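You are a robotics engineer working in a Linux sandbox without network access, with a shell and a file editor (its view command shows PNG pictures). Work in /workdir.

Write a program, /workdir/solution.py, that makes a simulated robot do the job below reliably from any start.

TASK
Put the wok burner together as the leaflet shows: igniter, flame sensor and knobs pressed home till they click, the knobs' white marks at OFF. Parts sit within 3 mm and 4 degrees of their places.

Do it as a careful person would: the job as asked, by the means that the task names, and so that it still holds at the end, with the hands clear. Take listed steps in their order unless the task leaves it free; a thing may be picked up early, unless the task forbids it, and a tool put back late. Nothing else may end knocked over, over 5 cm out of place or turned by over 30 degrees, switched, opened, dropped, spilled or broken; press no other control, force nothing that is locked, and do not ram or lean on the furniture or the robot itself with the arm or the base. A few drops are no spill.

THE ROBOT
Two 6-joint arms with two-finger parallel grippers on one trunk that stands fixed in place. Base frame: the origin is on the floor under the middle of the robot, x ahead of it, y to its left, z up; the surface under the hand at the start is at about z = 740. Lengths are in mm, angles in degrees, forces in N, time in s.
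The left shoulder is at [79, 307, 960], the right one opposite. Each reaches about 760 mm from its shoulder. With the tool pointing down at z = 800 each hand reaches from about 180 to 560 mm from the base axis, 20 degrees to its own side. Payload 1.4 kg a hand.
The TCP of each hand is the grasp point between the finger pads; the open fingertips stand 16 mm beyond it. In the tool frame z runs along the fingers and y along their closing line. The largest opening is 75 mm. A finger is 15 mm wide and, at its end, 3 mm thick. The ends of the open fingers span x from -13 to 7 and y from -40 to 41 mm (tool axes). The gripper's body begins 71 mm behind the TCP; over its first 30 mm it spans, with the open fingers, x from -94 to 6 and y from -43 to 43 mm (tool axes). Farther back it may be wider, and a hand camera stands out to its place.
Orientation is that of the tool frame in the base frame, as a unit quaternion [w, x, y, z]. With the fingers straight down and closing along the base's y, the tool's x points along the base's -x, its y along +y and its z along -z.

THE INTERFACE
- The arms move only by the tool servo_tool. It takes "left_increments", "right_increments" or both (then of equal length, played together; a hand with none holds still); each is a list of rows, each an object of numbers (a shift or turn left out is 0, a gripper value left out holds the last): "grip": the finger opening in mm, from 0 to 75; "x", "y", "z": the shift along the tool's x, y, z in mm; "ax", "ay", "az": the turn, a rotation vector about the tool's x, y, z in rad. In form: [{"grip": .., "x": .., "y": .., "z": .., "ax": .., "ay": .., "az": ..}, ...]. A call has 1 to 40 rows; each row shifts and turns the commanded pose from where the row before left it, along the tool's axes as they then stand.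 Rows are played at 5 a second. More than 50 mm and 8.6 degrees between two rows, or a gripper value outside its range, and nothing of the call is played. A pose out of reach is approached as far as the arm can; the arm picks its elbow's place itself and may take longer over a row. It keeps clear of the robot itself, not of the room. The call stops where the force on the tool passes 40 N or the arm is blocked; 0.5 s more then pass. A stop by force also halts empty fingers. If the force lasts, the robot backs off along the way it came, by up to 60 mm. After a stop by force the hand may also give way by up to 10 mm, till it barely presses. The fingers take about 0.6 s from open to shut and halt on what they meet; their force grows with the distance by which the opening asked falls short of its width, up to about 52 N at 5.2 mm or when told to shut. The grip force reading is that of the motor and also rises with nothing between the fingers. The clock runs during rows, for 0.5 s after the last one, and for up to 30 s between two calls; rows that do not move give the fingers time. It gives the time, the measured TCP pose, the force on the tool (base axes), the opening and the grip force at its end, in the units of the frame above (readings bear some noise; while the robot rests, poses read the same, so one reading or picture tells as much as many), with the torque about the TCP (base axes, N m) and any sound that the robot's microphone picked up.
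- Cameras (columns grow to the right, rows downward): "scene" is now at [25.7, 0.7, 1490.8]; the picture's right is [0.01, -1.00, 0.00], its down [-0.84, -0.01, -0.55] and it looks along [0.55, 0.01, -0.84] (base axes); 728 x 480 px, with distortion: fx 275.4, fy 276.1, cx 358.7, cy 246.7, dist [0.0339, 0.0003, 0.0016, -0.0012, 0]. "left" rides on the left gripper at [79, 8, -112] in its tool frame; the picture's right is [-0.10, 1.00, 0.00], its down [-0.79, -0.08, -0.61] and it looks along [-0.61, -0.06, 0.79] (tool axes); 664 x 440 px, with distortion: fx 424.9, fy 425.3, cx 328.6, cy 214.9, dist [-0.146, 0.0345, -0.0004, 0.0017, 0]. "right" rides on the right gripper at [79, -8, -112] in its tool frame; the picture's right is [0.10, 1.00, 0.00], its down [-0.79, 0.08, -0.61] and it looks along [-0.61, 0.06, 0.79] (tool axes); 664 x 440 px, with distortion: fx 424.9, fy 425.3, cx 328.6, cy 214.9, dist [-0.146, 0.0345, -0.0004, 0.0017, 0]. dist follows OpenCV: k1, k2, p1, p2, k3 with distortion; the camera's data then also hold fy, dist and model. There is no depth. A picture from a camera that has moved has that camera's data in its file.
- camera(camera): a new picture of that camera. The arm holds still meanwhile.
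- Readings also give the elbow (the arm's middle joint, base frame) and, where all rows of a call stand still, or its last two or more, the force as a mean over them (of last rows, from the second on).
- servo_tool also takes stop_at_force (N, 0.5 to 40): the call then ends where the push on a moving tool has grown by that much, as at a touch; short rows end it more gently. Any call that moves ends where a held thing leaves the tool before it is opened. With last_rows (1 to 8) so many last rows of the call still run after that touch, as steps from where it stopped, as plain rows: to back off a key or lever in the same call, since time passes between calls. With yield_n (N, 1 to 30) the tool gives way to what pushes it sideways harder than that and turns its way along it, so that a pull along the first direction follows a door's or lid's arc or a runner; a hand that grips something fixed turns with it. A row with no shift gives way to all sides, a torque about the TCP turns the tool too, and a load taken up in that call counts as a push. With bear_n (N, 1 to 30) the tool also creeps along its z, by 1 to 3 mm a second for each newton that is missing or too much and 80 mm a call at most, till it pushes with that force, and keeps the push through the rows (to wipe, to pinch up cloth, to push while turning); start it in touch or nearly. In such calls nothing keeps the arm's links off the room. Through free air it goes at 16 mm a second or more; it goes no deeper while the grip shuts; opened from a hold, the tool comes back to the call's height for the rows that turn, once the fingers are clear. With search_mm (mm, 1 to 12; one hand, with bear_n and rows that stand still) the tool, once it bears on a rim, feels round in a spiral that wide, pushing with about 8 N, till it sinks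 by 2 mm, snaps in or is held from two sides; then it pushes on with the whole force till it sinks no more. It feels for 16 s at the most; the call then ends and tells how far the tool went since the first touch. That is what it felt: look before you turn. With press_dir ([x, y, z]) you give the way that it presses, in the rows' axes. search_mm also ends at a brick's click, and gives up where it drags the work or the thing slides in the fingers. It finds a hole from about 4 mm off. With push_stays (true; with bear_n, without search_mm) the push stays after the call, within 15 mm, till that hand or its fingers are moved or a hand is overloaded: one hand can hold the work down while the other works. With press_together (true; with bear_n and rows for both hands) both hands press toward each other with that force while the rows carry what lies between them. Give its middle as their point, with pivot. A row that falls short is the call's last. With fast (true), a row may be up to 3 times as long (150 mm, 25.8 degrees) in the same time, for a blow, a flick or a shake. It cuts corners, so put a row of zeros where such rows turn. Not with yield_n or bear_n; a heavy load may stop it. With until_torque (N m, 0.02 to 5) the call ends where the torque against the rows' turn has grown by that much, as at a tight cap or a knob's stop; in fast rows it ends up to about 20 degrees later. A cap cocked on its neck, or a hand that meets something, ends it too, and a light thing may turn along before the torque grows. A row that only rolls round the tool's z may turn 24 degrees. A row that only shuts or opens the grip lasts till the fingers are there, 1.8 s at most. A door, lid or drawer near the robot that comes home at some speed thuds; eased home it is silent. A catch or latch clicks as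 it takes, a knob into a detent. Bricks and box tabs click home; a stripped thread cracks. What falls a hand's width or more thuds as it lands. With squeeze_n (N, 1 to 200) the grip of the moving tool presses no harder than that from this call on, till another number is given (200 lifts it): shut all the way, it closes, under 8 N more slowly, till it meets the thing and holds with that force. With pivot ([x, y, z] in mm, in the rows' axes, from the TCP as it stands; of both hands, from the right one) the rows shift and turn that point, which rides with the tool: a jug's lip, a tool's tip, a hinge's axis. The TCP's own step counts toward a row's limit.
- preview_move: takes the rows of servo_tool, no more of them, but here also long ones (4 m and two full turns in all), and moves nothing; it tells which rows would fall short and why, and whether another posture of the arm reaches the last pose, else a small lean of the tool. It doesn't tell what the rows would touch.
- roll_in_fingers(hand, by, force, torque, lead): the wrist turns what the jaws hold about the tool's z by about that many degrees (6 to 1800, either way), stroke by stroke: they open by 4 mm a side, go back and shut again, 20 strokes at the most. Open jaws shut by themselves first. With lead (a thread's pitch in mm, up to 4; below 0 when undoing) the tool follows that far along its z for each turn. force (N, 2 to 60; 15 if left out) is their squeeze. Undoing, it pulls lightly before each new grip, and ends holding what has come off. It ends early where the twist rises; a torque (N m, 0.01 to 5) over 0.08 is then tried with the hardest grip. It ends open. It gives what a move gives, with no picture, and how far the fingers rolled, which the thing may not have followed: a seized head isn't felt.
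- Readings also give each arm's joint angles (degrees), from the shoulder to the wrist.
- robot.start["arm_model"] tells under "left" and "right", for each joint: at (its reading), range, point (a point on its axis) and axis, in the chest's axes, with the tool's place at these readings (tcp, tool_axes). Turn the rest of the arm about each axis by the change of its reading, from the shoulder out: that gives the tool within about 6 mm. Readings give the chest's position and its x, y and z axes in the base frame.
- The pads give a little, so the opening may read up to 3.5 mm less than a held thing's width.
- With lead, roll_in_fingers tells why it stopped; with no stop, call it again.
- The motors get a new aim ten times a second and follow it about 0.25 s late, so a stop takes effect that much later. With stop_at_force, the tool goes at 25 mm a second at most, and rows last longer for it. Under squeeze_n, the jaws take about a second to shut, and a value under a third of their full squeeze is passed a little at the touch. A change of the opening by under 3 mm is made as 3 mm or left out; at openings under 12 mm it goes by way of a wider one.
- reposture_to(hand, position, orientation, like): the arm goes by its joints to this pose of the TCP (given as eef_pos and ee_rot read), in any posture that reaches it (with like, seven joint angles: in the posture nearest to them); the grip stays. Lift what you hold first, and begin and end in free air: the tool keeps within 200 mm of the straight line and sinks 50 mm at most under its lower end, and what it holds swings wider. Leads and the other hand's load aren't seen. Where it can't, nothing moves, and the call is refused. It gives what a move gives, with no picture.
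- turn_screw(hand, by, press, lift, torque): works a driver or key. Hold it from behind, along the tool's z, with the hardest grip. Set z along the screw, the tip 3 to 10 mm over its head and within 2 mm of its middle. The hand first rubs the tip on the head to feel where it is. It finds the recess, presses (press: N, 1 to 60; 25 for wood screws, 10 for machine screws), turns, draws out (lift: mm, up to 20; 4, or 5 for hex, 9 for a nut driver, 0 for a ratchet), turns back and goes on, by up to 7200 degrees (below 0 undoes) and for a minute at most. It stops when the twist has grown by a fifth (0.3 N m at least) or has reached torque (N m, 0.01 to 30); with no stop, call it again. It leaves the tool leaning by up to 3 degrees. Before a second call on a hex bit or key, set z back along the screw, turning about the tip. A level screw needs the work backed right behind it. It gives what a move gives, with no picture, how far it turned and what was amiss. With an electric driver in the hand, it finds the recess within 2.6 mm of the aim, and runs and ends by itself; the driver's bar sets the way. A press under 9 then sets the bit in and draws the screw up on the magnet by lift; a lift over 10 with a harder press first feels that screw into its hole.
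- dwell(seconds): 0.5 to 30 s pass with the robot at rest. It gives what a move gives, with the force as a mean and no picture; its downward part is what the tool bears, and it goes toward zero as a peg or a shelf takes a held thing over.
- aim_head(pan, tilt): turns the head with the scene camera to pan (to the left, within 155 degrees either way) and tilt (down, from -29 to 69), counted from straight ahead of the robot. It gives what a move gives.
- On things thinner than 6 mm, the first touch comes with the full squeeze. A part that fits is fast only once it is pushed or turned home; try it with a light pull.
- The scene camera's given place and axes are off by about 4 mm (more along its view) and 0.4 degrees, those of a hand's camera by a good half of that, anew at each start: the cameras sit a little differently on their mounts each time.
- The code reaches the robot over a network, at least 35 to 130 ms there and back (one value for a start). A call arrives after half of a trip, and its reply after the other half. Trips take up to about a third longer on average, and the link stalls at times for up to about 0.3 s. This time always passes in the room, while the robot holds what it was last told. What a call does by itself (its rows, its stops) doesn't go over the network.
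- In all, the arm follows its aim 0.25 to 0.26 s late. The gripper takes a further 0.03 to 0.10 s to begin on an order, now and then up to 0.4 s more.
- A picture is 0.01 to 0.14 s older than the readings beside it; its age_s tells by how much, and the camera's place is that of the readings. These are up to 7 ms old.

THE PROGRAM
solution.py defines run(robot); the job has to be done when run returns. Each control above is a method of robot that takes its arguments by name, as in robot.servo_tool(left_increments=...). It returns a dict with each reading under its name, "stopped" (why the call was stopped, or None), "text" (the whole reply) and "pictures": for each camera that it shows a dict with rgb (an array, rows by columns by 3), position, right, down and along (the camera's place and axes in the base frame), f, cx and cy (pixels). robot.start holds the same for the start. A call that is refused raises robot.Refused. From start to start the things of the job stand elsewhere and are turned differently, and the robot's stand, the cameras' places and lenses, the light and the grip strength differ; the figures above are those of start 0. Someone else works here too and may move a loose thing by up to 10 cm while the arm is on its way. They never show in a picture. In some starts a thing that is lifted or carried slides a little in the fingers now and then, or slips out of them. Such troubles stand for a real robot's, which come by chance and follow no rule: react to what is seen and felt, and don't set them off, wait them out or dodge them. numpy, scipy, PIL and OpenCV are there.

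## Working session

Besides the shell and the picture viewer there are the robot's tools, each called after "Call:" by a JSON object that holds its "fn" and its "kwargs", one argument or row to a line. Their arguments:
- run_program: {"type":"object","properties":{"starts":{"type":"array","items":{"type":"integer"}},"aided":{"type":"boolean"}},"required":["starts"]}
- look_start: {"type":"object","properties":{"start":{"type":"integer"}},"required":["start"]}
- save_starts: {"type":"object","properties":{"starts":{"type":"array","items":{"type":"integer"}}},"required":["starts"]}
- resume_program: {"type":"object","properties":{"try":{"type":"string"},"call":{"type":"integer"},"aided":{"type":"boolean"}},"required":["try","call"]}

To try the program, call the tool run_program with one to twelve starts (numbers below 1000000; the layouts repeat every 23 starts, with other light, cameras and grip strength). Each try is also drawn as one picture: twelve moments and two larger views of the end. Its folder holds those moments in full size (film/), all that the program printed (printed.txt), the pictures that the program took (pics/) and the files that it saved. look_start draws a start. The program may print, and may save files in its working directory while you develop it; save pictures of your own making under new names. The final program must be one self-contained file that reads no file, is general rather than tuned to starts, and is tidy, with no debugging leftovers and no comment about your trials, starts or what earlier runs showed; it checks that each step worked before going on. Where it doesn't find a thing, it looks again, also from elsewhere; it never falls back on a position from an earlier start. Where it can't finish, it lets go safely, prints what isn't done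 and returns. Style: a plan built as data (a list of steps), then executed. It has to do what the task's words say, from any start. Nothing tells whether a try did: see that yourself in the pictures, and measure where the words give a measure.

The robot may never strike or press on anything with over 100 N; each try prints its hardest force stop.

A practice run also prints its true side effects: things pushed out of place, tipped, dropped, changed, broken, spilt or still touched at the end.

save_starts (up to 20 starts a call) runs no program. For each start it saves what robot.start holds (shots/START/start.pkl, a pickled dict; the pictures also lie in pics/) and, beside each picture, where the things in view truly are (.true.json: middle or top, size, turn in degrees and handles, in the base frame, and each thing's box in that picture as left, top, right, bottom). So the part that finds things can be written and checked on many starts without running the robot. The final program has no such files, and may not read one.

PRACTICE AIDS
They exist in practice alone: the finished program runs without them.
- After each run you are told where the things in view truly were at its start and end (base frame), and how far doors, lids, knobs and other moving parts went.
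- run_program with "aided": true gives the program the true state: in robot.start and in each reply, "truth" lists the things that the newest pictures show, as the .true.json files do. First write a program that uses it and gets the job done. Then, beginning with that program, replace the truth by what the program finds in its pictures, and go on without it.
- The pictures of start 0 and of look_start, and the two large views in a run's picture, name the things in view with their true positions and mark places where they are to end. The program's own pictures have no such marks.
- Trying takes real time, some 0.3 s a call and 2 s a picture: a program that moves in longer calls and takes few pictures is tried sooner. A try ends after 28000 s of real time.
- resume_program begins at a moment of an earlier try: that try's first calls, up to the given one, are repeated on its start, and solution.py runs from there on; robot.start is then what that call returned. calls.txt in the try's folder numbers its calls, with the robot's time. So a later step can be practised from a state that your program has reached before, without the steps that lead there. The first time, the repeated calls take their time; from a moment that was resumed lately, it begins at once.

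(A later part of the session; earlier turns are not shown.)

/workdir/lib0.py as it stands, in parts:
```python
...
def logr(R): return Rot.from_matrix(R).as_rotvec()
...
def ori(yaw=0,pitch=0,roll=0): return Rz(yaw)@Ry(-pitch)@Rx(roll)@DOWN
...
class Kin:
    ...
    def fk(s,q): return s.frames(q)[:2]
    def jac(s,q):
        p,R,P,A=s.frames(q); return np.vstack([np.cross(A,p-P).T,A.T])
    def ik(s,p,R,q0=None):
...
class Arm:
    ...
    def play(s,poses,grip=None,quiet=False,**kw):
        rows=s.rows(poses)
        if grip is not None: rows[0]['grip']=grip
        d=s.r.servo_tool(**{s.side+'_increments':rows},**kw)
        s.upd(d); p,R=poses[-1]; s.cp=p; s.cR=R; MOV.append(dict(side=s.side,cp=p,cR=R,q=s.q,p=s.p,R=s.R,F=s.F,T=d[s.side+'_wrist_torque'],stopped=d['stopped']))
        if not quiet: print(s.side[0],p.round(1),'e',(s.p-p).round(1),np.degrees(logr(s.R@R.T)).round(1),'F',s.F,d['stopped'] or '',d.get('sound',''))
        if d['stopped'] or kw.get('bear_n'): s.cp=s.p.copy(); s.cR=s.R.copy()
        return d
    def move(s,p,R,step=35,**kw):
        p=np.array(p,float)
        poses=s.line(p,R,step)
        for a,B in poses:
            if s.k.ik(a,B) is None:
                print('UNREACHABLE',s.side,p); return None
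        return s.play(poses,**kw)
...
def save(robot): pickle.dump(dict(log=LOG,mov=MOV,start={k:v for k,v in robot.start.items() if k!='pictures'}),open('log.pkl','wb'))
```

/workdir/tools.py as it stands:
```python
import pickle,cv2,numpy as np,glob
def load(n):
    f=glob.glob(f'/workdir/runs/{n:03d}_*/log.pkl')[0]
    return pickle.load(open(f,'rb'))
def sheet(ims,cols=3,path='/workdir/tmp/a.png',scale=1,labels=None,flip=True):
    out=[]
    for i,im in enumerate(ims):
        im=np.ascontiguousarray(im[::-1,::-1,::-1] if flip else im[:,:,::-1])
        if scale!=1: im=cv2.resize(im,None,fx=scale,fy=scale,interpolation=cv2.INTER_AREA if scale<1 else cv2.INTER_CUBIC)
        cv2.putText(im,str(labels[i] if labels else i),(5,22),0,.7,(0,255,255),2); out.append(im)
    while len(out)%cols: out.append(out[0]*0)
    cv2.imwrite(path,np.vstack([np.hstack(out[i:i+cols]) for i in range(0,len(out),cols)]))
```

```bash
cd /workdir && python - <<'E'
from tools import *
import lib0
np.set_printoptions(suppress=True,linewidth=200,precision=2)
D=load(10);K=lib0.Kin(D['start'],'right')
for m in D['mov'][1:30]:
    qc=K.ik(m['cp'],m['cR']);p,R=K.fk(m['q'])
    print(np.degrees(m['q']),np.degrees(qc-m['q']),(m['p']-m['cp']),np.degrees(lib0.logr(m['R']@m['cR'].T)),(p-m['p']))
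E
head -12 runs/010_start13/calls.txt | cut -c1-200
```

```text
[32.8 44.7 65.1 50.3 90.7  1. ] [-0.04  0.55 -0.9   0.26 -0.44 -0.28] [-1.7 -1.5  0.2] [-0.28 -0.08 -0.22] [ 0.1  -0.32  0.  ]
[32.8 44.7 65.1 50.3 90.6  1. ] [-0.04  0.55 -0.89  0.26 -0.34 -0.28] [-1.69 -1.6   0.4 ] [-0.23 -0.19 -0.34] [-0.06  0.02 -0.2 ]
[32.8 44.9 64.4 50.4 90.3  0.5] [-0.04  0.35 -0.19  0.16 -0.04  0.22] [0.51 0.5  2.3 ] [ 0.08 -0.35  0.17] [-0.37 -0.29 -0.27]
[32.8 44.9 64.2 50.6 90.3  0.8] [-0.04  0.35  0.01 -0.04 -0.04 -0.08] [0.41 0.3  2.8 ] [ 0.12 -0.34 -0.04] [-0.33  0.15  0.1 ]
[32.7 45.2 64.8 50.1 90.3  0.7] [ 0.06  0.05 -0.59  0.46 -0.04  0.02] [-0.49 -1.   -1.8 ] [-0.03  0.11  0.06] [ 0.16  0.06 -0.5 ]
[32.9 45.2 64.7 50.3 90.3  0.7] [-0.04 -0.05 -0.39  0.36  0.06  0.12] [-0.21 -0.25 -2.15] [-0.06  0.13  0.07] [-0.4   0.42 -0.04]
[32.9 45.2 64.5 50.7 90.3  0.7] [ 0.06 -0.15 -0.09  0.06  0.16  0.22] [-0.03 -0.29 -1.21] [0.04 0.08 0.1 ] [-0.23 -0.09 -0.5 ]
[32.7 45.2 64.5 50.7 90.3  0.8] [ 0.36 -0.25  0.01  0.16  0.26  0.22] [ 1.55 -1.84 -1.77] [0.13 0.15 0.02] [ 0.07 -0.08 -0.2 ]
[32.9 45.1 64.5 50.8 90.3  0.8] [ 0.26 -0.25  0.11  0.16  0.36  0.32] [ 1.73 -0.58 -1.32] [0.22 0.09 0.16] [-0.3  -0.17 -0.13]
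[33.  45.2 63.6 51.8 90.7  0.8] [ 0.26 -0.45  1.11 -0.74  0.06  0.42] [ 1.81 -1.01  1.02] [-0.19  0.13  0.23] [ 0.6  -0.22  0.31]
[33.1 45.1 63.7 51.8 90.6  0.9] [ 0.26 -0.45  1.11 -0.64  0.26  0.42] [ 2.49 -0.85  1.16] [0.06 0.01 0.27] [-0.04  0.34  0.24]
[33.3 44.9 64.7 51.5 90.7  1.1] [ 0.26 -0.45  0.31 -0.14  0.36  0.42] [ 1.05 -1.01 -2.26] [0.03 0.33 0.3 ] [-0.09 -0.12 -0.04]
[33.7 44.5 65.2 51.7 91.5  1.6] [ 0.06 -0.25  0.01 -0.14 -0.24  0.12] [ 0.21 -1.56 -1.98] [-0.41  0.19 -0.  ] [-0.29 -0.01 -0.14]
[33.7 44.5 65.  52.1 91.4  1.6] [ 0.26 -0.45  0.41 -0.34  0.06  0.32] [ 1.36 -2.2  -1.7 ] [-0.26  0.31  0.06] [-0.28  0.22 -0.19]
[33.6 44.3 65.6 51.3 91.3  1.6] [ 0.16 -0.05 -0.39  0.26 -0.04  0.12] [ 0.51 -1.76 -2.48] [-0.22  0.01 -0.1 ] [-0.36  0.01  0.24]
[33.4 44.5 65.  51.5 91.3  1.6] [ 0.16 -0.05  0.01 -0.14 -0.24 -0.08] [ 0.55 -2.01 -0.26] [-0.26  0.03 -0.36] [-0.02  0.01 -0.23]
[33.3 44.4 64.9 51.2 90.8  1.1] [ 0.06  0.25 -0.09 -0.04  0.06  0.22] [ 0.19 -0.55  1.46] [ 0.01 -0.24  0.24] [-0.18 -0.    0.09]
[33.2 44.7 64.3 51.4 90.8  1. ] [-0.04  0.15  0.31 -0.44 -0.14  0.12] [-0.07  0.12  2.48] [-0.2  -0.15  0.19] [-0.09 -0.35  0.  ]
[33.  44.9 64.3 50.8 90.6  0.9] [-0.04  0.15  0.11 -0.04 -0.14  0.02] [0.27 0.21 1.59] [ 0.05 -0.27 -0.04] [0.17 0.04 0.15]
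[32.8 45.1 64.1 50.9 90.6  0.8] [-0.04  0.15  0.11 -0.34 -0.34 -0.08] [-0.29 -0.7   1.8 ] [-0.3  -0.09 -0.11] [-0.06 -0.16 -0.27]
[32.7 45.4 63.6 50.6 90.3  0.8] [-0.14  0.05  0.41 -0.24 -0.24 -0.28] [0.44 0.91 2.42] [ 0.04 -0.18 -0.22] [-0.1   0.25 -0.12]
[32.5 45.8 63.1 50.8 90.3  0.7] [-0.14 -0.15  0.71 -0.64 -0.44 -0.38] [0.28 0.63 2.13] [-0.28 -0.1  -0.3 ] [-0.15 -0.2  -0.27]
[32.3 45.8 63.3 50.  89.8  0.1] [-0.14  0.05  0.31 -0.04 -0.14  0.02] [0.82 1.06 2.04] [ 0.15 -0.33 -0.  ] [-0.18  0.35 -0.09]
[32.2 46.  63.2 50.1 89.8  0.1] [-0.24  0.05  0.21 -0.34 -0.34 -0.18] [-0.95  1.11  1.44] [-0.33 -0.06 -0.09] [-0.11 -0.22 -0.25]
[32.2 45.9 63.7 49.9 89.8  0.1] [-0.04 -0.05 -0.09  0.06 -0.14  0.02] [-0.38  0.36 -0.76] [-0.16 -0.04 -0.05] [ 0.16 -0.53 -0.12]
[32.4 45.9 63.7 49.9 89.9  0.2] [-0.04 -0.25  0.11  0.26 -0.04  0.12] [ 0.88  0.63 -1.37] [ 0.03 -0.18  0.14] [ 0.03  0.17 -0.02]
[32.4 45.8 64.1 49.9 89.9  0.2] [ 0.16 -0.35 -0.09  0.46  0.16  0.32] [ 1.14  0.11 -3.08] [0.03 0.03 0.17] [ 0.28 -0.55 -0.02]
[32.5 45.7 63.9 50.4 89.9  0.4] [ 0.26 -0.45  0.31  0.16  0.36  0.32] [ 1.51 -0.3  -2.  ] [0.18 0.15 0.23] [ 0.46 -0.13 -0.12]
[32.6 45.6 61.  53.7 90.1  0.4] [ 0.16 -0.65  0.31  0.05  0.16  0.32] [ 1.4 -1.  -4.3] [-0.14  0.43  0.18] [-0.09  0.5   0.46]
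1 1.8 s servo_tool
2 3.1 s servo_tool
3 3.9 s servo_tool
4 6.6 s servo_tool
5 9.4 s servo_tool
6 12.2 s servo_tool
7 12.9 s servo_tool
8 13.7 s servo_tool
9 14.4 s servo_tool
10 15.2 s servo_tool
11 15.9 s servo_tool
12 16.7 s servo_tool
```

```bash
cd /workdir && python - <<'E'
from tools import *
import lib0
np.set_printoptions(suppress=True,linewidth=200,precision=2)
D=load(10);K=lib0.Kin(D['start'],'right');kp=np.array([80,80,80,10,10,10.])
for m in D['mov'][1:44]:
    qc=K.ik(m['cp'],m['cR']);J=K.jac(m['q']);tau=J.T@np.r_[m['F']/1000,m['T']]
    q=K.ik(m['p'],m['R']);qa=q-tau/kp;p,R=K.fk(qa)
    print('tau',-tau,'mine',(qc-q)*kp,'aim-cmd',(p-m['cp']).round(1),np.degrees(lib0.logr(R@m['cR'].T)).round(1))
E
```

```text
tau [ 0.1  -1.04 -2.18 -1.74 -0.02  0.03] mine [-0.09  0.74 -1.21  0.04 -0.06 -0.03] aim-cmd [38.6 25.8 26.8] [  6.5 -10.3  -0.3]
tau [ 0.18 -0.76 -1.06 -0.71 -0.06 -0.01] mine [-0.09  0.95 -1.53  0.08 -0.07 -0.05] aim-cmd [15.  11.6 12.8] [ 2.9 -4.6 -0. ]
tau [ 0.28  0.6   1.59  1.33 -0.1   0.06] mine [-0.08  0.36  0.02  0.01 -0.01  0.03] aim-cmd [-33.5 -17.3  -9.7] [-4.4  7.7  0.2]
tau [-0.01  0.1   0.22  0.18 -0.02  0.01] mine [-0.05  0.48 -0.02  0.   -0.02 -0.01] aim-cmd [-4.  -2.2  0.7] [-0.4  0.8 -0. ]
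tau [-0.04  0.07  0.43  0.4   0.03 -0.03] mine [ 0.11  0.13 -0.77  0.06  0.01  0.02] aim-cmd [-9.6 -7.8 -5.1] [-1.6  2.3  0.1]
tau [-0.06 -0.34 -0.39 -0.21  0.04 -0.  ] mine [ 0.03 -0.2  -0.3   0.04  0.01  0.01] aim-cmd [6.  2.6 2.2] [ 0.7 -1.4 -0. ]
tau [ 0.06  0.32  1.25  1.14 -0.05  0.04] mine [ 0.08 -0.05 -0.28  0.03  0.02  0.02] aim-cmd [-27.9 -16.8 -10. ] [-3.9  6.7 -0. ]
tau [-0.13  0.53  0.52  0.24  0.05 -0.05] mine [ 0.49 -0.27 -0.08  0.04  0.05  0.05] aim-cmd [-4.4 -7.8 -7.6] [-1.3  1.8  0.1]
tau [ 0.49  0.88  2.13  1.79 -0.16  0.06] mine [ 0.36 -0.42  0.31  0.02  0.06  0.05] aim-cmd [-44.9 -24.1 -15.6] [-5.7 11.   0.4]
tau [ 0.27 -0.47 -0.54 -0.31 -0.08  0.02] mine [ 0.27 -0.68  1.55 -0.15  0.01  0.08] aim-cmd [8.2 6.9 7.1] [ 1.6 -1.7  0.5]
tau [ 0.03  0.97  2.14  1.72  0.   -0.02] mine [ 0.38 -0.54  1.3  -0.09  0.04  0.09] aim-cmd [-39.7 -28.2 -13.6] [-6.6 10.1  0.4]
tau [-0.08  0.34  0.62  0.47  0.03  0.02] mine [ 0.35 -0.62  0.42 -0.02  0.07  0.08] aim-cmd [-10.   -9.4  -7.8] [-1.9  3.1  0.1]
tau [ 0.15 -0.97 -1.97 -1.53 -0.04  0.09] mine [ 0.12 -0.42  0.18 -0.04 -0.03  0.03] aim-cmd [35.3 24.3 20.5] [ 6.  -8.6 -0.3]
tau [ 0.37 -0.84 -0.96 -0.53 -0.15  0.06] mine [ 0.41 -0.67  0.7  -0.07  0.01  0.06] aim-cmd [12.3 11.2  9.1] [ 2.9 -2.8  0.3]
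tau [-0.07  0.51  0.71  0.46  0.02  0.01] mine [ 0.2  -0.09 -0.61  0.07 -0.03  0.02] aim-cmd [-11.  -10.2  -9.3] [-2.2  2.9 -0.3]
tau [-0.08 -0.78 -2.09 -1.78  0.05 -0.04] mine [ 0.22 -0.03  0.01 -0.03 -0.04 -0.02] aim-cmd [42.5 23.9 23.9] [  6.2 -10.4  -0.4]
tau [ 0.04 -0.17 -0.23 -0.16 -0.01 -0.02] mine [ 0.04  0.45 -0.36  0.03 -0.    0.05] aim-cmd [4.1 2.4 4. ] [ 0.7 -1.2  0.4]
tau [-0.46  0.01  0.11  0.12  0.08 -0.07] mine [-0.14  0.11  0.59 -0.09 -0.04  0.03] aim-cmd [-0.4 -5.5  1.6] [-1.1  0.2  0.1]
tau [-0.18  0.57  1.01  0.73  0.02 -0.01] mine [-0.06  0.33 -0.13  0.02 -0.02 -0.01] aim-cmd [-17.1 -12.8  -7.5] [-3.   4.1 -0.1]
tau [ 0.01 -0.62 -0.87 -0.59  0.01 -0.02] mine [-0.08  0.17  0.3  -0.07 -0.06 -0.01] aim-cmd [14.6  8.7 11.9] [ 2.1 -3.9 -0. ]
tau [-0.27 -0.14 -0.17 -0.11  0.06 -0.03] mine [-0.13  0.03  0.68 -0.06 -0.03 -0.05] aim-cmd [4.8 0.4 4.4] [ 0.2 -1.1 -0.4]
tau [-0.   -0.91 -1.37 -0.96 -0.   -0.04] mine [-0.22 -0.25  1.12 -0.12 -0.08 -0.06] aim-cmd [24.  15.6 18.6] [ 3.5 -6.2 -0.1]
tau [-0.02  0.58  1.24  0.99  0.01 -0.01] mine [-0.1   0.16  0.27  0.01 -0.01 -0.01] aim-cmd [-23.3 -14.6  -8.7] [-3.6  5.5  0. ]
tau [-0.44 -0.23 -0.73 -0.67  0.11 -0.05] mine [-0.39 -0.06  0.59 -0.09 -0.07 -0.04] aim-cmd [17.3  6.8  9.2] [ 1.5 -4.3 -0.4]
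tau [-0.2   0.18  0.41  0.35  0.04 -0.04] mine [-0.17 -0.06 -0.13  0.01 -0.04 -0.02] aim-cmd [-7.7 -6.7 -4.6] [-1.7  1.8 -0.1]
tau [-0.2   0.15  0.2   0.13  0.06 -0.02] mine [-0.04 -0.21 -0.1   0.07 -0.    0.02] aim-cmd [-1.3 -3.5 -3.5] [-0.8  0.5 -0. ]
tau [-0.55 -0.41  0.01  0.25  0.17 -0.02] mine [ 0.11 -0.54 -0.03  0.07  0.02  0.04] aim-cmd [-0.4 -8.3 -1.7] [-1.4  0.5 -0.4]
tau [ 0.27  0.04  0.43  0.43 -0.09  0.06] mine [ 0.3  -0.56  0.35  0.02  0.06  0.06] aim-cmd [-10.3  -3.8  -5.3] [-0.8  2.8  0.3]
tau [ 0.16 -1.28 -2.15 -1.61 -0.05  0.02] mine [ 0.33 -1.09  0.64 -0.02  0.04  0.06] aim-cmd [38.6 25.1 22.5] [ 6.4 -9.3  0.3]
tau [-0.55  0.29  0.69  0.59  0.17 -0.01] mine [ 0.08 -0.63  0.94 -0.04  0.01  0.06] aim-cmd [ -9.2 -13.9  -6.6] [-3.   2.9 -0.3]
tau [ 0.49  1.    2.2   1.82 -0.14  0.01] mine [ 0.07 -0.3   0.19 -0.01 -0.    0.04] aim-cmd [-46.4 -24.5 -16.5] [-6.3 11.2  0.7]
tau [-0.17 -0.03  0.27  0.3   0.06 -0.04] mine [ 0.08 -0.36  0.65 -0.06 -0.    0.04] aim-cmd [-5.  -6.6 -1.9] [-1.5  1.5  0.1]
tau [-0.03  0.45  1.46  1.31  0.01 -0.  ] mine [ 0.01 -0.23  0.82 -0.08 -0.01  0.04] aim-cmd [-30.4 -20.4  -9.2] [-5.   7.4  0.2]
tau [0.03 0.57 1.95 1.76 0.   0.01] mine [ 0.03  0.07 -0.1   0.01  0.01  0.04] aim-cmd [-42.2 -27.1 -12.4] [-6.4 10.   0.2]
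tau [ 0.43 -0.62 -0.75 -0.45 -0.14  0.06] mine [ 0.08 -0.3  -0.31  0.06  0.02  0.04] aim-cmd [ 8.9 11.6  6. ] [ 2.6 -2.4  0.5]
tau [-0.01 -0.89 -1.31 -0.92  0.04 -0.  ] mine [-0.15 -0.23  0.66 -0.06 -0.04  0.02] aim-cmd [22.9 14.3 16.4] [ 3.3 -6.   0.1]
tau [ 0.12  0.35  0.52  0.38 -0.04 -0.01] mine [-0.02 -0.66  1.09 -0.08 -0.01  0.01] aim-cmd [-9.1 -4.4 -5.5] [-1.5  2.5  0.3]
tau [ 0.11  0.2   0.26  0.17 -0.05 -0.02] mine [ 0.08 -0.31  0.72 -0.05  0.01  0.02] aim-cmd [-4.1 -1.4 -2.2] [-0.5  1.2  0.3]
tau [-0.26 -1.48 -2.38 -1.71  0.11 -0.05] mine [ 0.16 -0.48  0.41 -0.01  0.01 -0.01] aim-cmd [44.  22.8 28.7] [  6.2 -10.8  -0.4]
tau [ 0.01  0.4   0.48  0.28 -0.04  0.02] mine [-0.06 -0.26  0.56 -0.04 -0.02  0.01] aim-cmd [-7.4 -3.6 -4.8] [-1.1  2.   0. ]
tau [ 0.01 -1.67 -2.83 -2.15 -0.02 -0.03] mine [ 0.18 -0.72  0.36 -0.02 -0.01  0.01] aim-cmd [50.6 31.1 34.2] [  8.1 -12.8   0.1]
tau [-0.05  1.    2.15  1.76  0.02 -0.05] mine [ 0.21 -0.1  -0.07  0.01 -0.03  0.02] aim-cmd [-41.4 -29.6 -16.2] [-7.  10.3  0.1]
tau [-0.19 -0.93 -2.39 -2.08  0.07 -0.03] mine [ 0.13 -0.15  0.77 -0.07  0.   -0.01] aim-cmd [49.7 27.9 31.8] [  7.4 -12.3  -0.3]
```

```bash
cd /workdir && cat > e2.py <<'E'
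def run(robot):
    np.set_printoptions(suppress=True,linewidth=200,precision=2)
    A=Arm(robot,'right');K=A.k
    R=ori(0,12);P=np.array([480,-300,900.])
    A.move(P,R)
    def show(t): print(t,np.degrees(A.q),np.degrees(K.ik(A.cp,A.cR)-A.q),A.p-A.cp,A.F)
    for i in range(4): A.play([(P,R)]*3,quiet=True);show('rest')
    for i in list(range(1,21))+list(range(19,0,-1)):
        A.play([(P+[.3*i,0,0],R)],quiet=True);show('x%.1f'%(.3*i))
    for i in range(1,16):
        A.play([(P+[0,0,-.5*i],R)],quiet=True);show('z%.1f'%(-.5*i))
    rng=np.random.default_rng(0)
    for k in range(6):
        T=P+rng.normal(size=3)*10;A.move(T,R,quiet=True);out=[]
        for i in range(10):
            out.append((A.p-T).round(1));A.play([(A.cp+.7*(T-A.p),R)],quiet=True)
        print(*out)
    print(A.d['text'])
    save(robot)
E
cat lib0.py e2.py > solution.py
```

```text
(no output)
```

Call:
{"fn": "run_program", "kwargs": {
  "starts": [13]
}}

```text
start 13: the program ran to its end; ended at 97 s after 125 calls; force stops 0; side effects: none; picture: runs/011_start13/film.png
truly, at the start (base frame, mm): wok burner base middle [595.0, 7.0, 783.0], turned -89.0 degrees; burner body middle [542.0, 242.0, 762.0], turned -96.0 degrees; outer crown middle [383.0, 258.0, 752.0], turned -96.0 degrees; outer cap ring middle [474.0, 373.0, 750.0], turned -96.0 degrees; inner crown middle [585.0, 374.0, 758.0], turned -96.0 degrees; inner cap middle [361.0, 396.0, 751.0], turned -96.0 degrees; pan support middle [410.0, -248.0, 777.0], turned -90.0 degrees; pan support middle [410.0, -368.0, 777.0], turned -90.0 degrees; pan support middle [485.0, -248.0, 777.0], turned -90.0 degrees; pan support middle [485.0, -368.0, 777.0], turned -90.0 degrees; igniter pin middle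 [340.0, -245.0, 765.0], turned -90.0 degrees; flame sensor middle [340.0, -345.0, 765.0], turned -90.0 degrees; gas knob middle [580.0, -232.0, 759.0], turned -89.0 degrees; gas knob middle [581.0, -376.0, 759.0], turned 51.0 degrees; burner parts tray middle [445.0, -305.0, 750.0], turned -90.0 degrees; burner parts tray middle [463.0, 306.0, 745.0], turned -96.0 degrees
truly, at the end (base frame, mm): wok burner base middle [595.0, 7.0, 783.0], turned -89.0 degrees; burner body middle [542.0, 242.0, 762.0], turned -96.0 degrees; outer crown middle [383.0, 258.0, 752.0], turned -96.0 degrees; outer cap ring middle [474.0, 373.0, 750.0], turned -96.0 degrees; inner crown middle [585.0, 374.0, 758.0], turned -96.0 degrees; inner cap middle [361.0, 396.0, 751.0], turned -96.0 degrees; pan support middle [410.0, -248.0, 777.0], turned -90.0 degrees; pan support middle [410.0, -368.0, 777.0], turned -90.0 degrees; pan support middle [485.0, -248.0, 777.0], turned -90.0 degrees; pan support middle [485.0, -368.0, 777.0], turned -90.0 degrees; igniter pin middle [340.0, -245.0, 765.0], turned -90.0 degrees; flame sensor middle [340.0, -345.0, 765.0], turned -90.0 degrees; gas knob middle [580.0, -232.0, 759.0], turned -89.0 degrees; gas knob middle [581.0, -376.0, 759.0], turned 51.0 degrees; burner parts tray middle [445.0, -305.0, 750.0], turned -90.0 degrees; burner parts tray middle [463.0, 306.0, 745.0], turned -96.0 degrees
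[ 0.2 33.3 80.  55.  90.2  0.2] [-0.2  -0.17  0.07 -0.19 -0.2  -0.2 ] [-0.3  1.  -0.3] [1.6 0.4 0.1]
z-5.0 [ 0.2 33.3 80.  55.  90.2  0.2] [-0.2  -0.15  0.16 -0.3  -0.2  -0.2 ] [-0.3  1.   0.2] [1.4 0.2 0.1]
z-5.5 [ 0.2 33.3 80.  54.9 90.2  0.2] [-0.2  -0.13  0.24 -0.3  -0.2  -0.2 ] [0.  1.1 0.6] [0.  0.2 0.5]
z-6.0 [ 0.2 33.3 80.  54.9 90.2  0.2] [-0.2  -0.11  0.33 -0.41 -0.2  -0.2 ] [0.  1.1 1.1] [0.2 0.3 0.4]
z-6.5 [ 0.2 33.3 80.  54.8 90.2  0.2] [-0.2  -0.09  0.41 -0.41 -0.2  -0.2 ] [0.4 1.2 1.3] [ 0.4 -0.4  0.4]
z-7.0 [ 0.2 33.3 80.1 54.6 90.2  0.2] [-0.2  -0.07  0.39 -0.31 -0.2  -0.2 ] [0.3 1.3 1.3] [ 1.2 -0.3  1.2]
z-7.5 [ 0.2 33.3 80.2 54.4 90.2  0.2] [-0.2  -0.05  0.38 -0.22 -0.2  -0.2 ] [0.5 1.2 1.3] [ 0.  -0.1  0.8]
[ 0.   2.  -1.8] [ 0.3  0.2 -0.4] [ 0.1  0.4 -0.7] [ 0.  -0.5 -0.7] [ 0.  -0.7 -0.7] [-0.4 -1.  -0.2] [-0.4 -0.7 -0.5] [-0.5  0.2 -0.4] [0.1 0.3 1.2] [ 0.1 -0.8  1.2]
[ 0.6  0.5 -0.6] [-0.6  0.1 -1.8] [-0.6  1.1 -0.8] [-0.6  0.6 -0.2] [ 1.  -0.2  2.2] [ 1.5 -0.6  2.1] [ 0.9 -0.6  0.9] [-0.6 -0.  -1.8] [-0.8 -0.2 -1.3] [-0.8 -0.2 -1.3]
[-2.3  0.   2.1] [-0.4 -0.6  0.1] [0.1 0.  0. ] [0.1 0.  0. ] [0.1 0.  0. ] [0.1 0.  0. ] [0.1 0.  0. ] [0.1 0.1 0. ] [ 0.9 -0.3  0.5] [1.  0.1 0.5]
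[ 0.7  1.  -0.3] [-0.4  0.1 -1.5] [-0.8  0.  -0.4] [-0.8  0.2 -0.5] [ 0.6 -0.6  1.8] [ 0.7 -0.4  1.8] [-0.1 -0.4 -0.2] [-0.1 -0.4 -0.2] [-0.4  0.5 -1. ] [-0.8  0.  -0.9]
[-0.7 -1.9 -1.3] [-0.2  1.  -1.1] [-0.2  0.1 -0.7] [-0.2  0.1 -0.7] [-0.5 -0.  -0. ] [0.6 0.3 1.3] [ 0.9 -0.1  1.2] [0.9 0.4 0.6] [0.9 0.4 0.5] [ 0.7  0.1 -0.3]
[0.9 1.6 0.3] [1.1 0.8 0.8] [1.  0.7 0.6] [-0.6 -1.  -1.1] [-0.6 -0.8 -1.2] [-1.1 -0.1 -0.8] [-0.5 -0.5  0.7] [0.3 0.1 1.4] [ 0.3 -0.2  1.4] [0.1 0.2 0.5]
time_s: 97.1
left_eef_pos: [284.2, 429.2, 991.1]
left_ee_rot: [0.001, -0.001, 1.0, 0.005]
left_wrist_force: [-0.1, 0.5, 1.5]
left_wrist_torque: [-0.02, 0.03, 0.03]
left_opening: 74.9
left_grasp_force: 0.1
left_joint angles: [-25.5, 5.2, 0.0, 96.6, 77.9, 90.5, -25.3]
left_elbow: [100.1, 319.0, 1223.0]
right_eef_pos: [472.3, -305.8, 896.1]
right_ee_rot: [0.105, 0.0, 0.995, -0.003]
right_wrist_force: [-2.7, -0.6, 0.0]
right_wrist_torque: [0.0, 0.0, -0.02]
right_opening: 74.9
right_grasp_force: 0.1
right_joint angles: [-0.7, 31.3, 0.0, 82.9, 53.8, 90.1, -0.6]
right_elbow: [217.1, -302.0, 1186.1]
right joints allow a turn about the tool's z of: [120.0, -120.0]
chest position: [0.0, 0.1, 960.1]
chest axes: [[1.0, 0.0, 0.0], [0.0, 1.0, 0.0], [0.0, 0.0, 1.0]]
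head pan, tilt: [-0.6, 58.1]
```

```bash
cd /workdir && head -66 runs/011_start13/printed.txt | cut -c1-220
```

```text
r [ 480. -300.  900.] e [-2.5  2.4  2.6] [ 0.   0.2 -0.2] F [-4.2  0.3 -1.1]  
rest [ 0.4 32.4 79.5 56.2 90.2  0.5] [-0.4   0.56 -0.2  -0.46 -0.2  -0.5 ] [-2.5  2.5  2.8] [-2.3 -0.1  0.6]
rest [ 0.4 32.4 79.5 56.2 90.2  0.5] [-0.4   0.56 -0.2  -0.46 -0.2  -0.5 ] [-2.5  2.5  2.8] [-2.   0.2  0. ]
rest [ 0.4 32.4 79.5 56.2 90.2  0.5] [-0.4   0.56 -0.2  -0.46 -0.2  -0.5 ] [-2.5  2.5  2.8] [-1.3 -0.2  0.1]
rest [ 0.3 32.4 79.5 56.2 90.2  0.5] [-0.3   0.56 -0.2  -0.46 -0.2  -0.5 ] [-2.4  2.5  2.8] [-1.8  0.1  0.1]
x0.3 [ 0.3 32.6 79.2 56.2 90.2  0.5] [-0.3   0.44 -0.01 -0.42 -0.2  -0.5 ] [-1.5  1.8  2.7] [-1.2  0.3 -0.2]
x0.6 [ 0.2 32.7 79.  56.2 90.2  0.4] [-0.2   0.41  0.08 -0.37 -0.2  -0.4 ] [-1.1  1.8  3.2] [-5.3  1.2 -0.6]
x0.9 [ 0.2 32.9 78.9 56.2 90.2  0.4] [-0.2   0.28  0.07 -0.33 -0.2  -0.4 ] [-0.8  1.4  2.4] [-0.5 -0.3 -0.5]
x1.2 [ 0.2 33.  78.6 56.3 90.2  0.4] [-0.2   0.25  0.25 -0.39 -0.2  -0.4 ] [-0.5  1.1  2.6] [-1.9  0.3 -0.3]
x1.5 [ 0.2 33.2 78.3 56.5 90.2  0.3] [-0.2   0.12  0.44 -0.55 -0.2  -0.3 ] [0.2 1.  2.8] [-3.2  0.7 -1. ]
x1.8 [ 0.2 33.5 77.9 56.6 90.2  0.4] [-0.2  -0.11  0.73 -0.61 -0.2  -0.4 ] [1.1 1.1 2.4] [-5.5  1.3 -1.3]
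x2.1 [ 0.2 33.5 77.9 56.6 90.2  0.4] [-0.2  -0.04  0.62 -0.57 -0.2  -0.4 ] [0.8 1.  2.5] [-1.9 -0.1 -0.6]
x2.4 [ 0.2 33.5 77.9 56.6 90.2  0.3] [-0.2   0.03  0.5  -0.53 -0.2  -0.3 ] [0.5 1.  2.5] [-1.1 -0.5 -0.9]
x2.7 [ 0.2 33.5 77.9 56.6 90.2  0.3] [-0.2   0.1   0.39 -0.48 -0.2  -0.3 ] [0.2 1.  2.5] [-0.8  0.1 -0.2]
x3.0 [ 0.1 33.7 77.7 56.6 90.2  0.3] [-0.1  -0.02  0.48 -0.44 -0.2  -0.3 ] [0.3 1.  1.8] [-2.3  0.7  0. ]
x3.3 [ 0.1 33.7 77.7 56.5 90.2  0.3] [-0.1   0.05  0.36 -0.3  -0.2  -0.3 ] [0.3 1.  2. ] [-0.8  0.3  0.3]
x3.6 [ 0.1 33.9 77.6 56.6 90.2  0.3] [-0.1  -0.08  0.35 -0.36 -0.2  -0.3 ] [0.2 0.8 1.2] [-1.9  0.4  0. ]
x3.9 [ 0.1 33.9 77.6 56.6 90.2  0.3] [-0.1  -0.01  0.24 -0.32 -0.2  -0.3 ] [-0.1  0.7  1.2] [-1.3  0.  -0.2]
x4.2 [ 0.1 33.9 77.6 56.6 90.2  0.3] [-0.1   0.06  0.12 -0.27 -0.2  -0.3 ] [-0.4  0.7  1.2] [-0.7  0.2  0.4]
x4.5 [ 0.1 34.  77.4 56.6 90.2  0.3] [-0.1   0.03  0.21 -0.23 -0.2  -0.3 ] [-0.1  0.8  1.4] [-2.5 -0.1  0.3]
x4.8 [ 0.1 34.  77.4 56.6 90.2  0.3] [-0.1   0.11  0.09 -0.19 -0.2  -0.3 ] [-0.4  0.8  1.4] [-1.9  1.1 -0.2]
x5.1 [ 0.1 34.1 77.1 56.7 90.3  0.2] [-0.1   0.08  0.28 -0.25 -0.3  -0.2 ] [0.2 0.6 1.8] [ 4.6 -0.1  0.5]
x5.4 [ 0.2 34.2 77.1 56.7 90.2  0.3] [-0.2   0.05  0.16 -0.2  -0.2  -0.3 ] [-0.1  1.3  0.9] [-1.1 -0.5 -0.1]
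x5.7 [ 0.2 34.2 77.1 56.7 90.2  0.3] [-0.2   0.12  0.05 -0.16 -0.2  -0.3 ] [-0.4  1.3  0.9] [-1.2 -0.8  0. ]
x6.0 [ 0.2 34.2 77.1 56.7 90.2  0.3] [-0.2   0.19 -0.07 -0.12 -0.2  -0.3 ] [-0.7  1.3  0.9] [-0.4  0.4 -0.1]
x5.7 [ 0.2 34.2 77.3 56.4 90.2  0.2] [-0.2   0.12 -0.15  0.14 -0.2  -0.2 ] [0.  1.1 0.5] [ 0.3 -0.8  1.7]
x5.4 [ 0.2 34.2 77.3 56.4 90.2  0.2] [-0.2   0.05 -0.04  0.1  -0.2  -0.2 ] [0.3 1.3 0.4] [-0.4 -0.3 -0.4]
x5.1 [ 0.1 34.2 77.2 56.6 90.2  0.2] [-0.1  -0.02  0.18 -0.15 -0.2  -0.2 ] [0.1 0.6 0.7] [-2.1  0.9 -0.7]
x4.8 [ 0.2 34.2 77.3 56.5 90.2  0.2] [-0.2  -0.09  0.19 -0.09 -0.2  -0.2 ] [0.4 1.1 0.6] [-0.2  0.7  0.6]
x4.5 [ 0.2 34.2 77.3 56.5 90.2  0.2] [-0.2  -0.17  0.31 -0.13 -0.2  -0.2 ] [0.7 1.1 0.6] [-0.6  0.4 -0.4]
x4.2 [ 0.2 34.2 77.3 56.6 90.2  0.2] [-0.2  -0.24  0.42 -0.27 -0.2  -0.2 ] [1.  1.1 0.6] [-1.5  0.1 -0.1]
x3.9 [ 0.2 34.2 77.4 56.5 90.2  0.2] [-0.2  -0.31  0.44 -0.22 -0.2  -0.2 ] [0.9 0.6 0.1] [ 1.3 -0.2 -0.6]
x3.6 [ 0.2 34.2 77.4 56.5 90.2  0.2] [-0.2  -0.38  0.55 -0.26 -0.2  -0.2 ] [1.2 0.6 0.1] [ 0.4  0.5 -0.1]
x3.3 [ 0.1 34.1 77.8 56.3 90.2  0.2] [-0.1  -0.35  0.26 -0.1  -0.2  -0.2 ] [ 0.2  0.6 -1.5] [ 1.9  0.  -0.7]
x3.0 [ 0.1 33.9 78.1 56.3 90.2  0.2] [-0.1  -0.22  0.08 -0.14 -0.2  -0.2 ] [-0.8  0.4 -1.1] [4.9 0.1 0.4]
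x2.7 [ 0.2 33.9 78.1 56.3 90.2  0.2] [-0.2  -0.3   0.19 -0.18 -0.2  -0.2 ] [-0.2  0.9 -1.4] [-0.3 -0.7  0.4]
x2.4 [ 0.1 33.9 78.2 56.2 90.2  0.2] [-0.1  -0.37  0.2  -0.13 -0.2  -0.2 ] [ 0.1  0.3 -1.9] [ 1.1  0.8 -0.6]
x2.1 [ 0.2 33.9 78.3 56.2 90.2  0.2] [-0.2  -0.44  0.22 -0.17 -0.2  -0.2 ] [ 0.4  0.6 -1.9] [ 2.1 -0.1  1.2]
x1.8 [ 0.2 33.9 78.3 56.2 90.2  0.2] [-0.2  -0.51  0.33 -0.21 -0.2  -0.2 ] [ 0.6  0.6 -1.9] [ 1.3 -0.9 -0.2]
x1.5 [ 0.2 33.9 78.3 56.2 90.2  0.2] [-0.2  -0.58  0.44 -0.25 -0.2  -0.2 ] [ 0.9  0.6 -1.9] [ 1.9 -0.4 -0.1]
x1.2 [ 0.2 33.9 78.5 56.  90.2  0.2] [-0.2  -0.65  0.35 -0.09 -0.2  -0.2 ] [ 0.9  1.  -3. ] [ 2.5 -0.3  1.2]
x0.9 [ 0.1 33.8 78.6 56.  90.2  0.2] [-0.1  -0.62  0.37 -0.13 -0.2  -0.2 ] [ 0.9  0.5 -2.8] [ 3.8 -0.6  0.1]
x0.6 [ 0.2 33.8 78.5 56.  90.2  0.2] [-0.2  -0.69  0.58 -0.17 -0.2  -0.2 ] [ 1.2  1.  -2.3] [ 1.4 -0.4  0.4]
x0.3 [ 0.1 33.8 78.6 56.  90.2  0.2] [-0.1  -0.76  0.59 -0.22 -0.2  -0.2 ] [ 1.5  0.6 -2.5] [ 1.6 -0.8  0.1]
z-0.5 [ 0.2 33.5 79.  55.9 90.2  0.2] [-0.2  -0.52  0.39 -0.26 -0.2  -0.2 ] [ 0.4  1.1 -1.9] [ 1.3 -0.6  0.7]
z-1.0 [ 0.2 33.2 79.4 55.7 90.2  0.2] [-0.2  -0.2   0.08 -0.17 -0.2  -0.2 ] [-0.8  0.5 -1.3] [ 4.3 -0.3  0.7]
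z-1.5 [ 0.2 33.3 79.4 55.6 90.2  0.2] [-0.2  -0.28  0.16 -0.17 -0.2  -0.2 ] [ 0.   0.7 -1.1] [0.6 0.5 1. ]
z-2.0 [ 0.1 33.3 79.5 55.5 90.2  0.1] [-0.1  -0.26  0.15 -0.17 -0.2  -0.1 ] [-0.1  0.3 -0.7] [ 1.9 -0.5 -0.3]
z-2.5 [ 0.1 33.3 79.7 55.3 90.2  0.1] [-0.1  -0.24  0.03 -0.08 -0.2  -0.1 ] [-0.2  0.5 -1.3] [ 1.4  0.4 -0.2]
z-3.0 [ 0.2 33.3 79.7 55.3 90.2  0.2] [-0.2  -0.23  0.12 -0.18 -0.2  -0.2 ] [-0.2  0.9 -0.9] [-2.   0.8 -0.7]
z-3.5 [ 0.2 33.2 79.7 55.2 90.2  0.2] [-0.2  -0.11  0.2  -0.19 -0.2  -0.2 ] [ 0.   1.  -0.5] [1.1 0.6 0. ]
z-4.0 [ 0.2 33.3 79.7 55.2 90.2  0.2] [-0.2  -0.19  0.29 -0.29 -0.2  -0.2 ] [-0.1  1.  -0.1] [ 1.5  0.2 -0.4]
z-4.5 [ 0.2 33.3 80.  55.  90.2  0.2] [-0.2  -0.17  0.07 -0.19 -0.2  -0.2 ] [-0.3  1.  -0.3] [1.6 0.4 0.1]
z-5.0 [ 0.2 33.3 80.  55.  90.2  0.2] [-0.2  -0.15  0.16 -0.3  -0.2  -0.2 ] [-0.3  1.   0.2] [1.4 0.2 0.1]
z-5.5 [ 0.2 33.3 80.  54.9 90.2  0.2] [-0.2  -0.13  0.24 -0.3  -0.2  -0.2 ] [0.  1.1 0.6] [0.  0.2 0.5]
z-6.0 [ 0.2 33.3 80.  54.9 90.2  0.2] [-0.2  -0.11  0.33 -0.41 -0.2  -0.2 ] [0.  1.1 1.1] [0.2 0.3 0.4]
z-6.5 [ 0.2 33.3 80.  54.8 90.2  0.2] [-0.2  -0.09  0.41 -0.41 -0.2  -0.2 ] [0.4 1.2 1.3] [ 0.4 -0.4  0.4]
z-7.0 [ 0.2 33.3 80.1 54.6 90.2  0.2] [-0.2  -0.07  0.39 -0.31 -0.2  -0.2 ] [0.3 1.3 1.3] [ 1.2 -0.3  1.2]
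z-7.5 [ 0.2 33.3 80.2 54.4 90.2  0.2] [-0.2  -0.05  0.38 -0.22 -0.2  -0.2 ] [0.5 1.2 1.3] [ 0.  -0.1  0.8]
[ 0.   2.  -1.8] [ 0.3  0.2 -0.4] [ 0.1  0.4 -0.7] [ 0.  -0.5 -0.7] [ 0.  -0.7 -0.7] [-0.4 -1.  -0.2] [-0.4 -0.7 -0.5] [-0.5  0.2 -0.4] [0.1 0.3 1.2] [ 0.1 -0.8  1.2]
[ 0.6  0.5 -0.6] [-0.6  0.1 -1.8] [-0.6  1.1 -0.8] [-0.6  0.6 -0.2] [ 1.  -0.2  2.2] [ 1.5 -0.6  2.1] [ 0.9 -0.6  0.9] [-0.6 -0.  -1.8] [-0.8 -0.2 -1.3] [-0.8 -0.2 -1.3]
[-2.3  0.   2.1] [-0.4 -0.6  0.1] [0.1 0.  0. ] [0.1 0.  0. ] [0.1 0.  0. ] [0.1 0.  0. ] [0.1 0.  0. ] [0.1 0.1 0. ] [ 0.9 -0.3  0.5] [1.  0.1 0.5]
[ 0.7  1.  -0.3] [-0.4  0.1 -1.5] [-0.8  0.  -0.4] [-0.8  0.2 -0.5] [ 0.6 -0.6  1.8] [ 0.7 -0.4  1.8] [-0.1 -0.4 -0.2] [-0.1 -0.4 -0.2] [-0.4  0.5 -1. ] [-0.8  0.  -0.9]
[-0.7 -1.9 -1.3] [-0.2  1.  -1.1] [-0.2  0.1 -0.7] [-0.2  0.1 -0.7] [-0.5 -0.  -0. ] [0.6 0.3 1.3] [ 0.9 -0.1  1.2] [0.9 0.4 0.6] [0.9 0.4 0.5] [ 0.7  0.1 -0.3]
[0.9 1.6 0.3] [1.1 0.8 0.8] [1.  0.7 0.6] [-0.6 -1.  -1.1] [-0.6 -0.8 -1.2] [-1.1 -0.1 -0.8] [-0.5 -0.5  0.7] [0.3 0.1 1.4] [ 0.3 -0.2  1.4] [0.1 0.2 0.5]
time_s: 97.1
```

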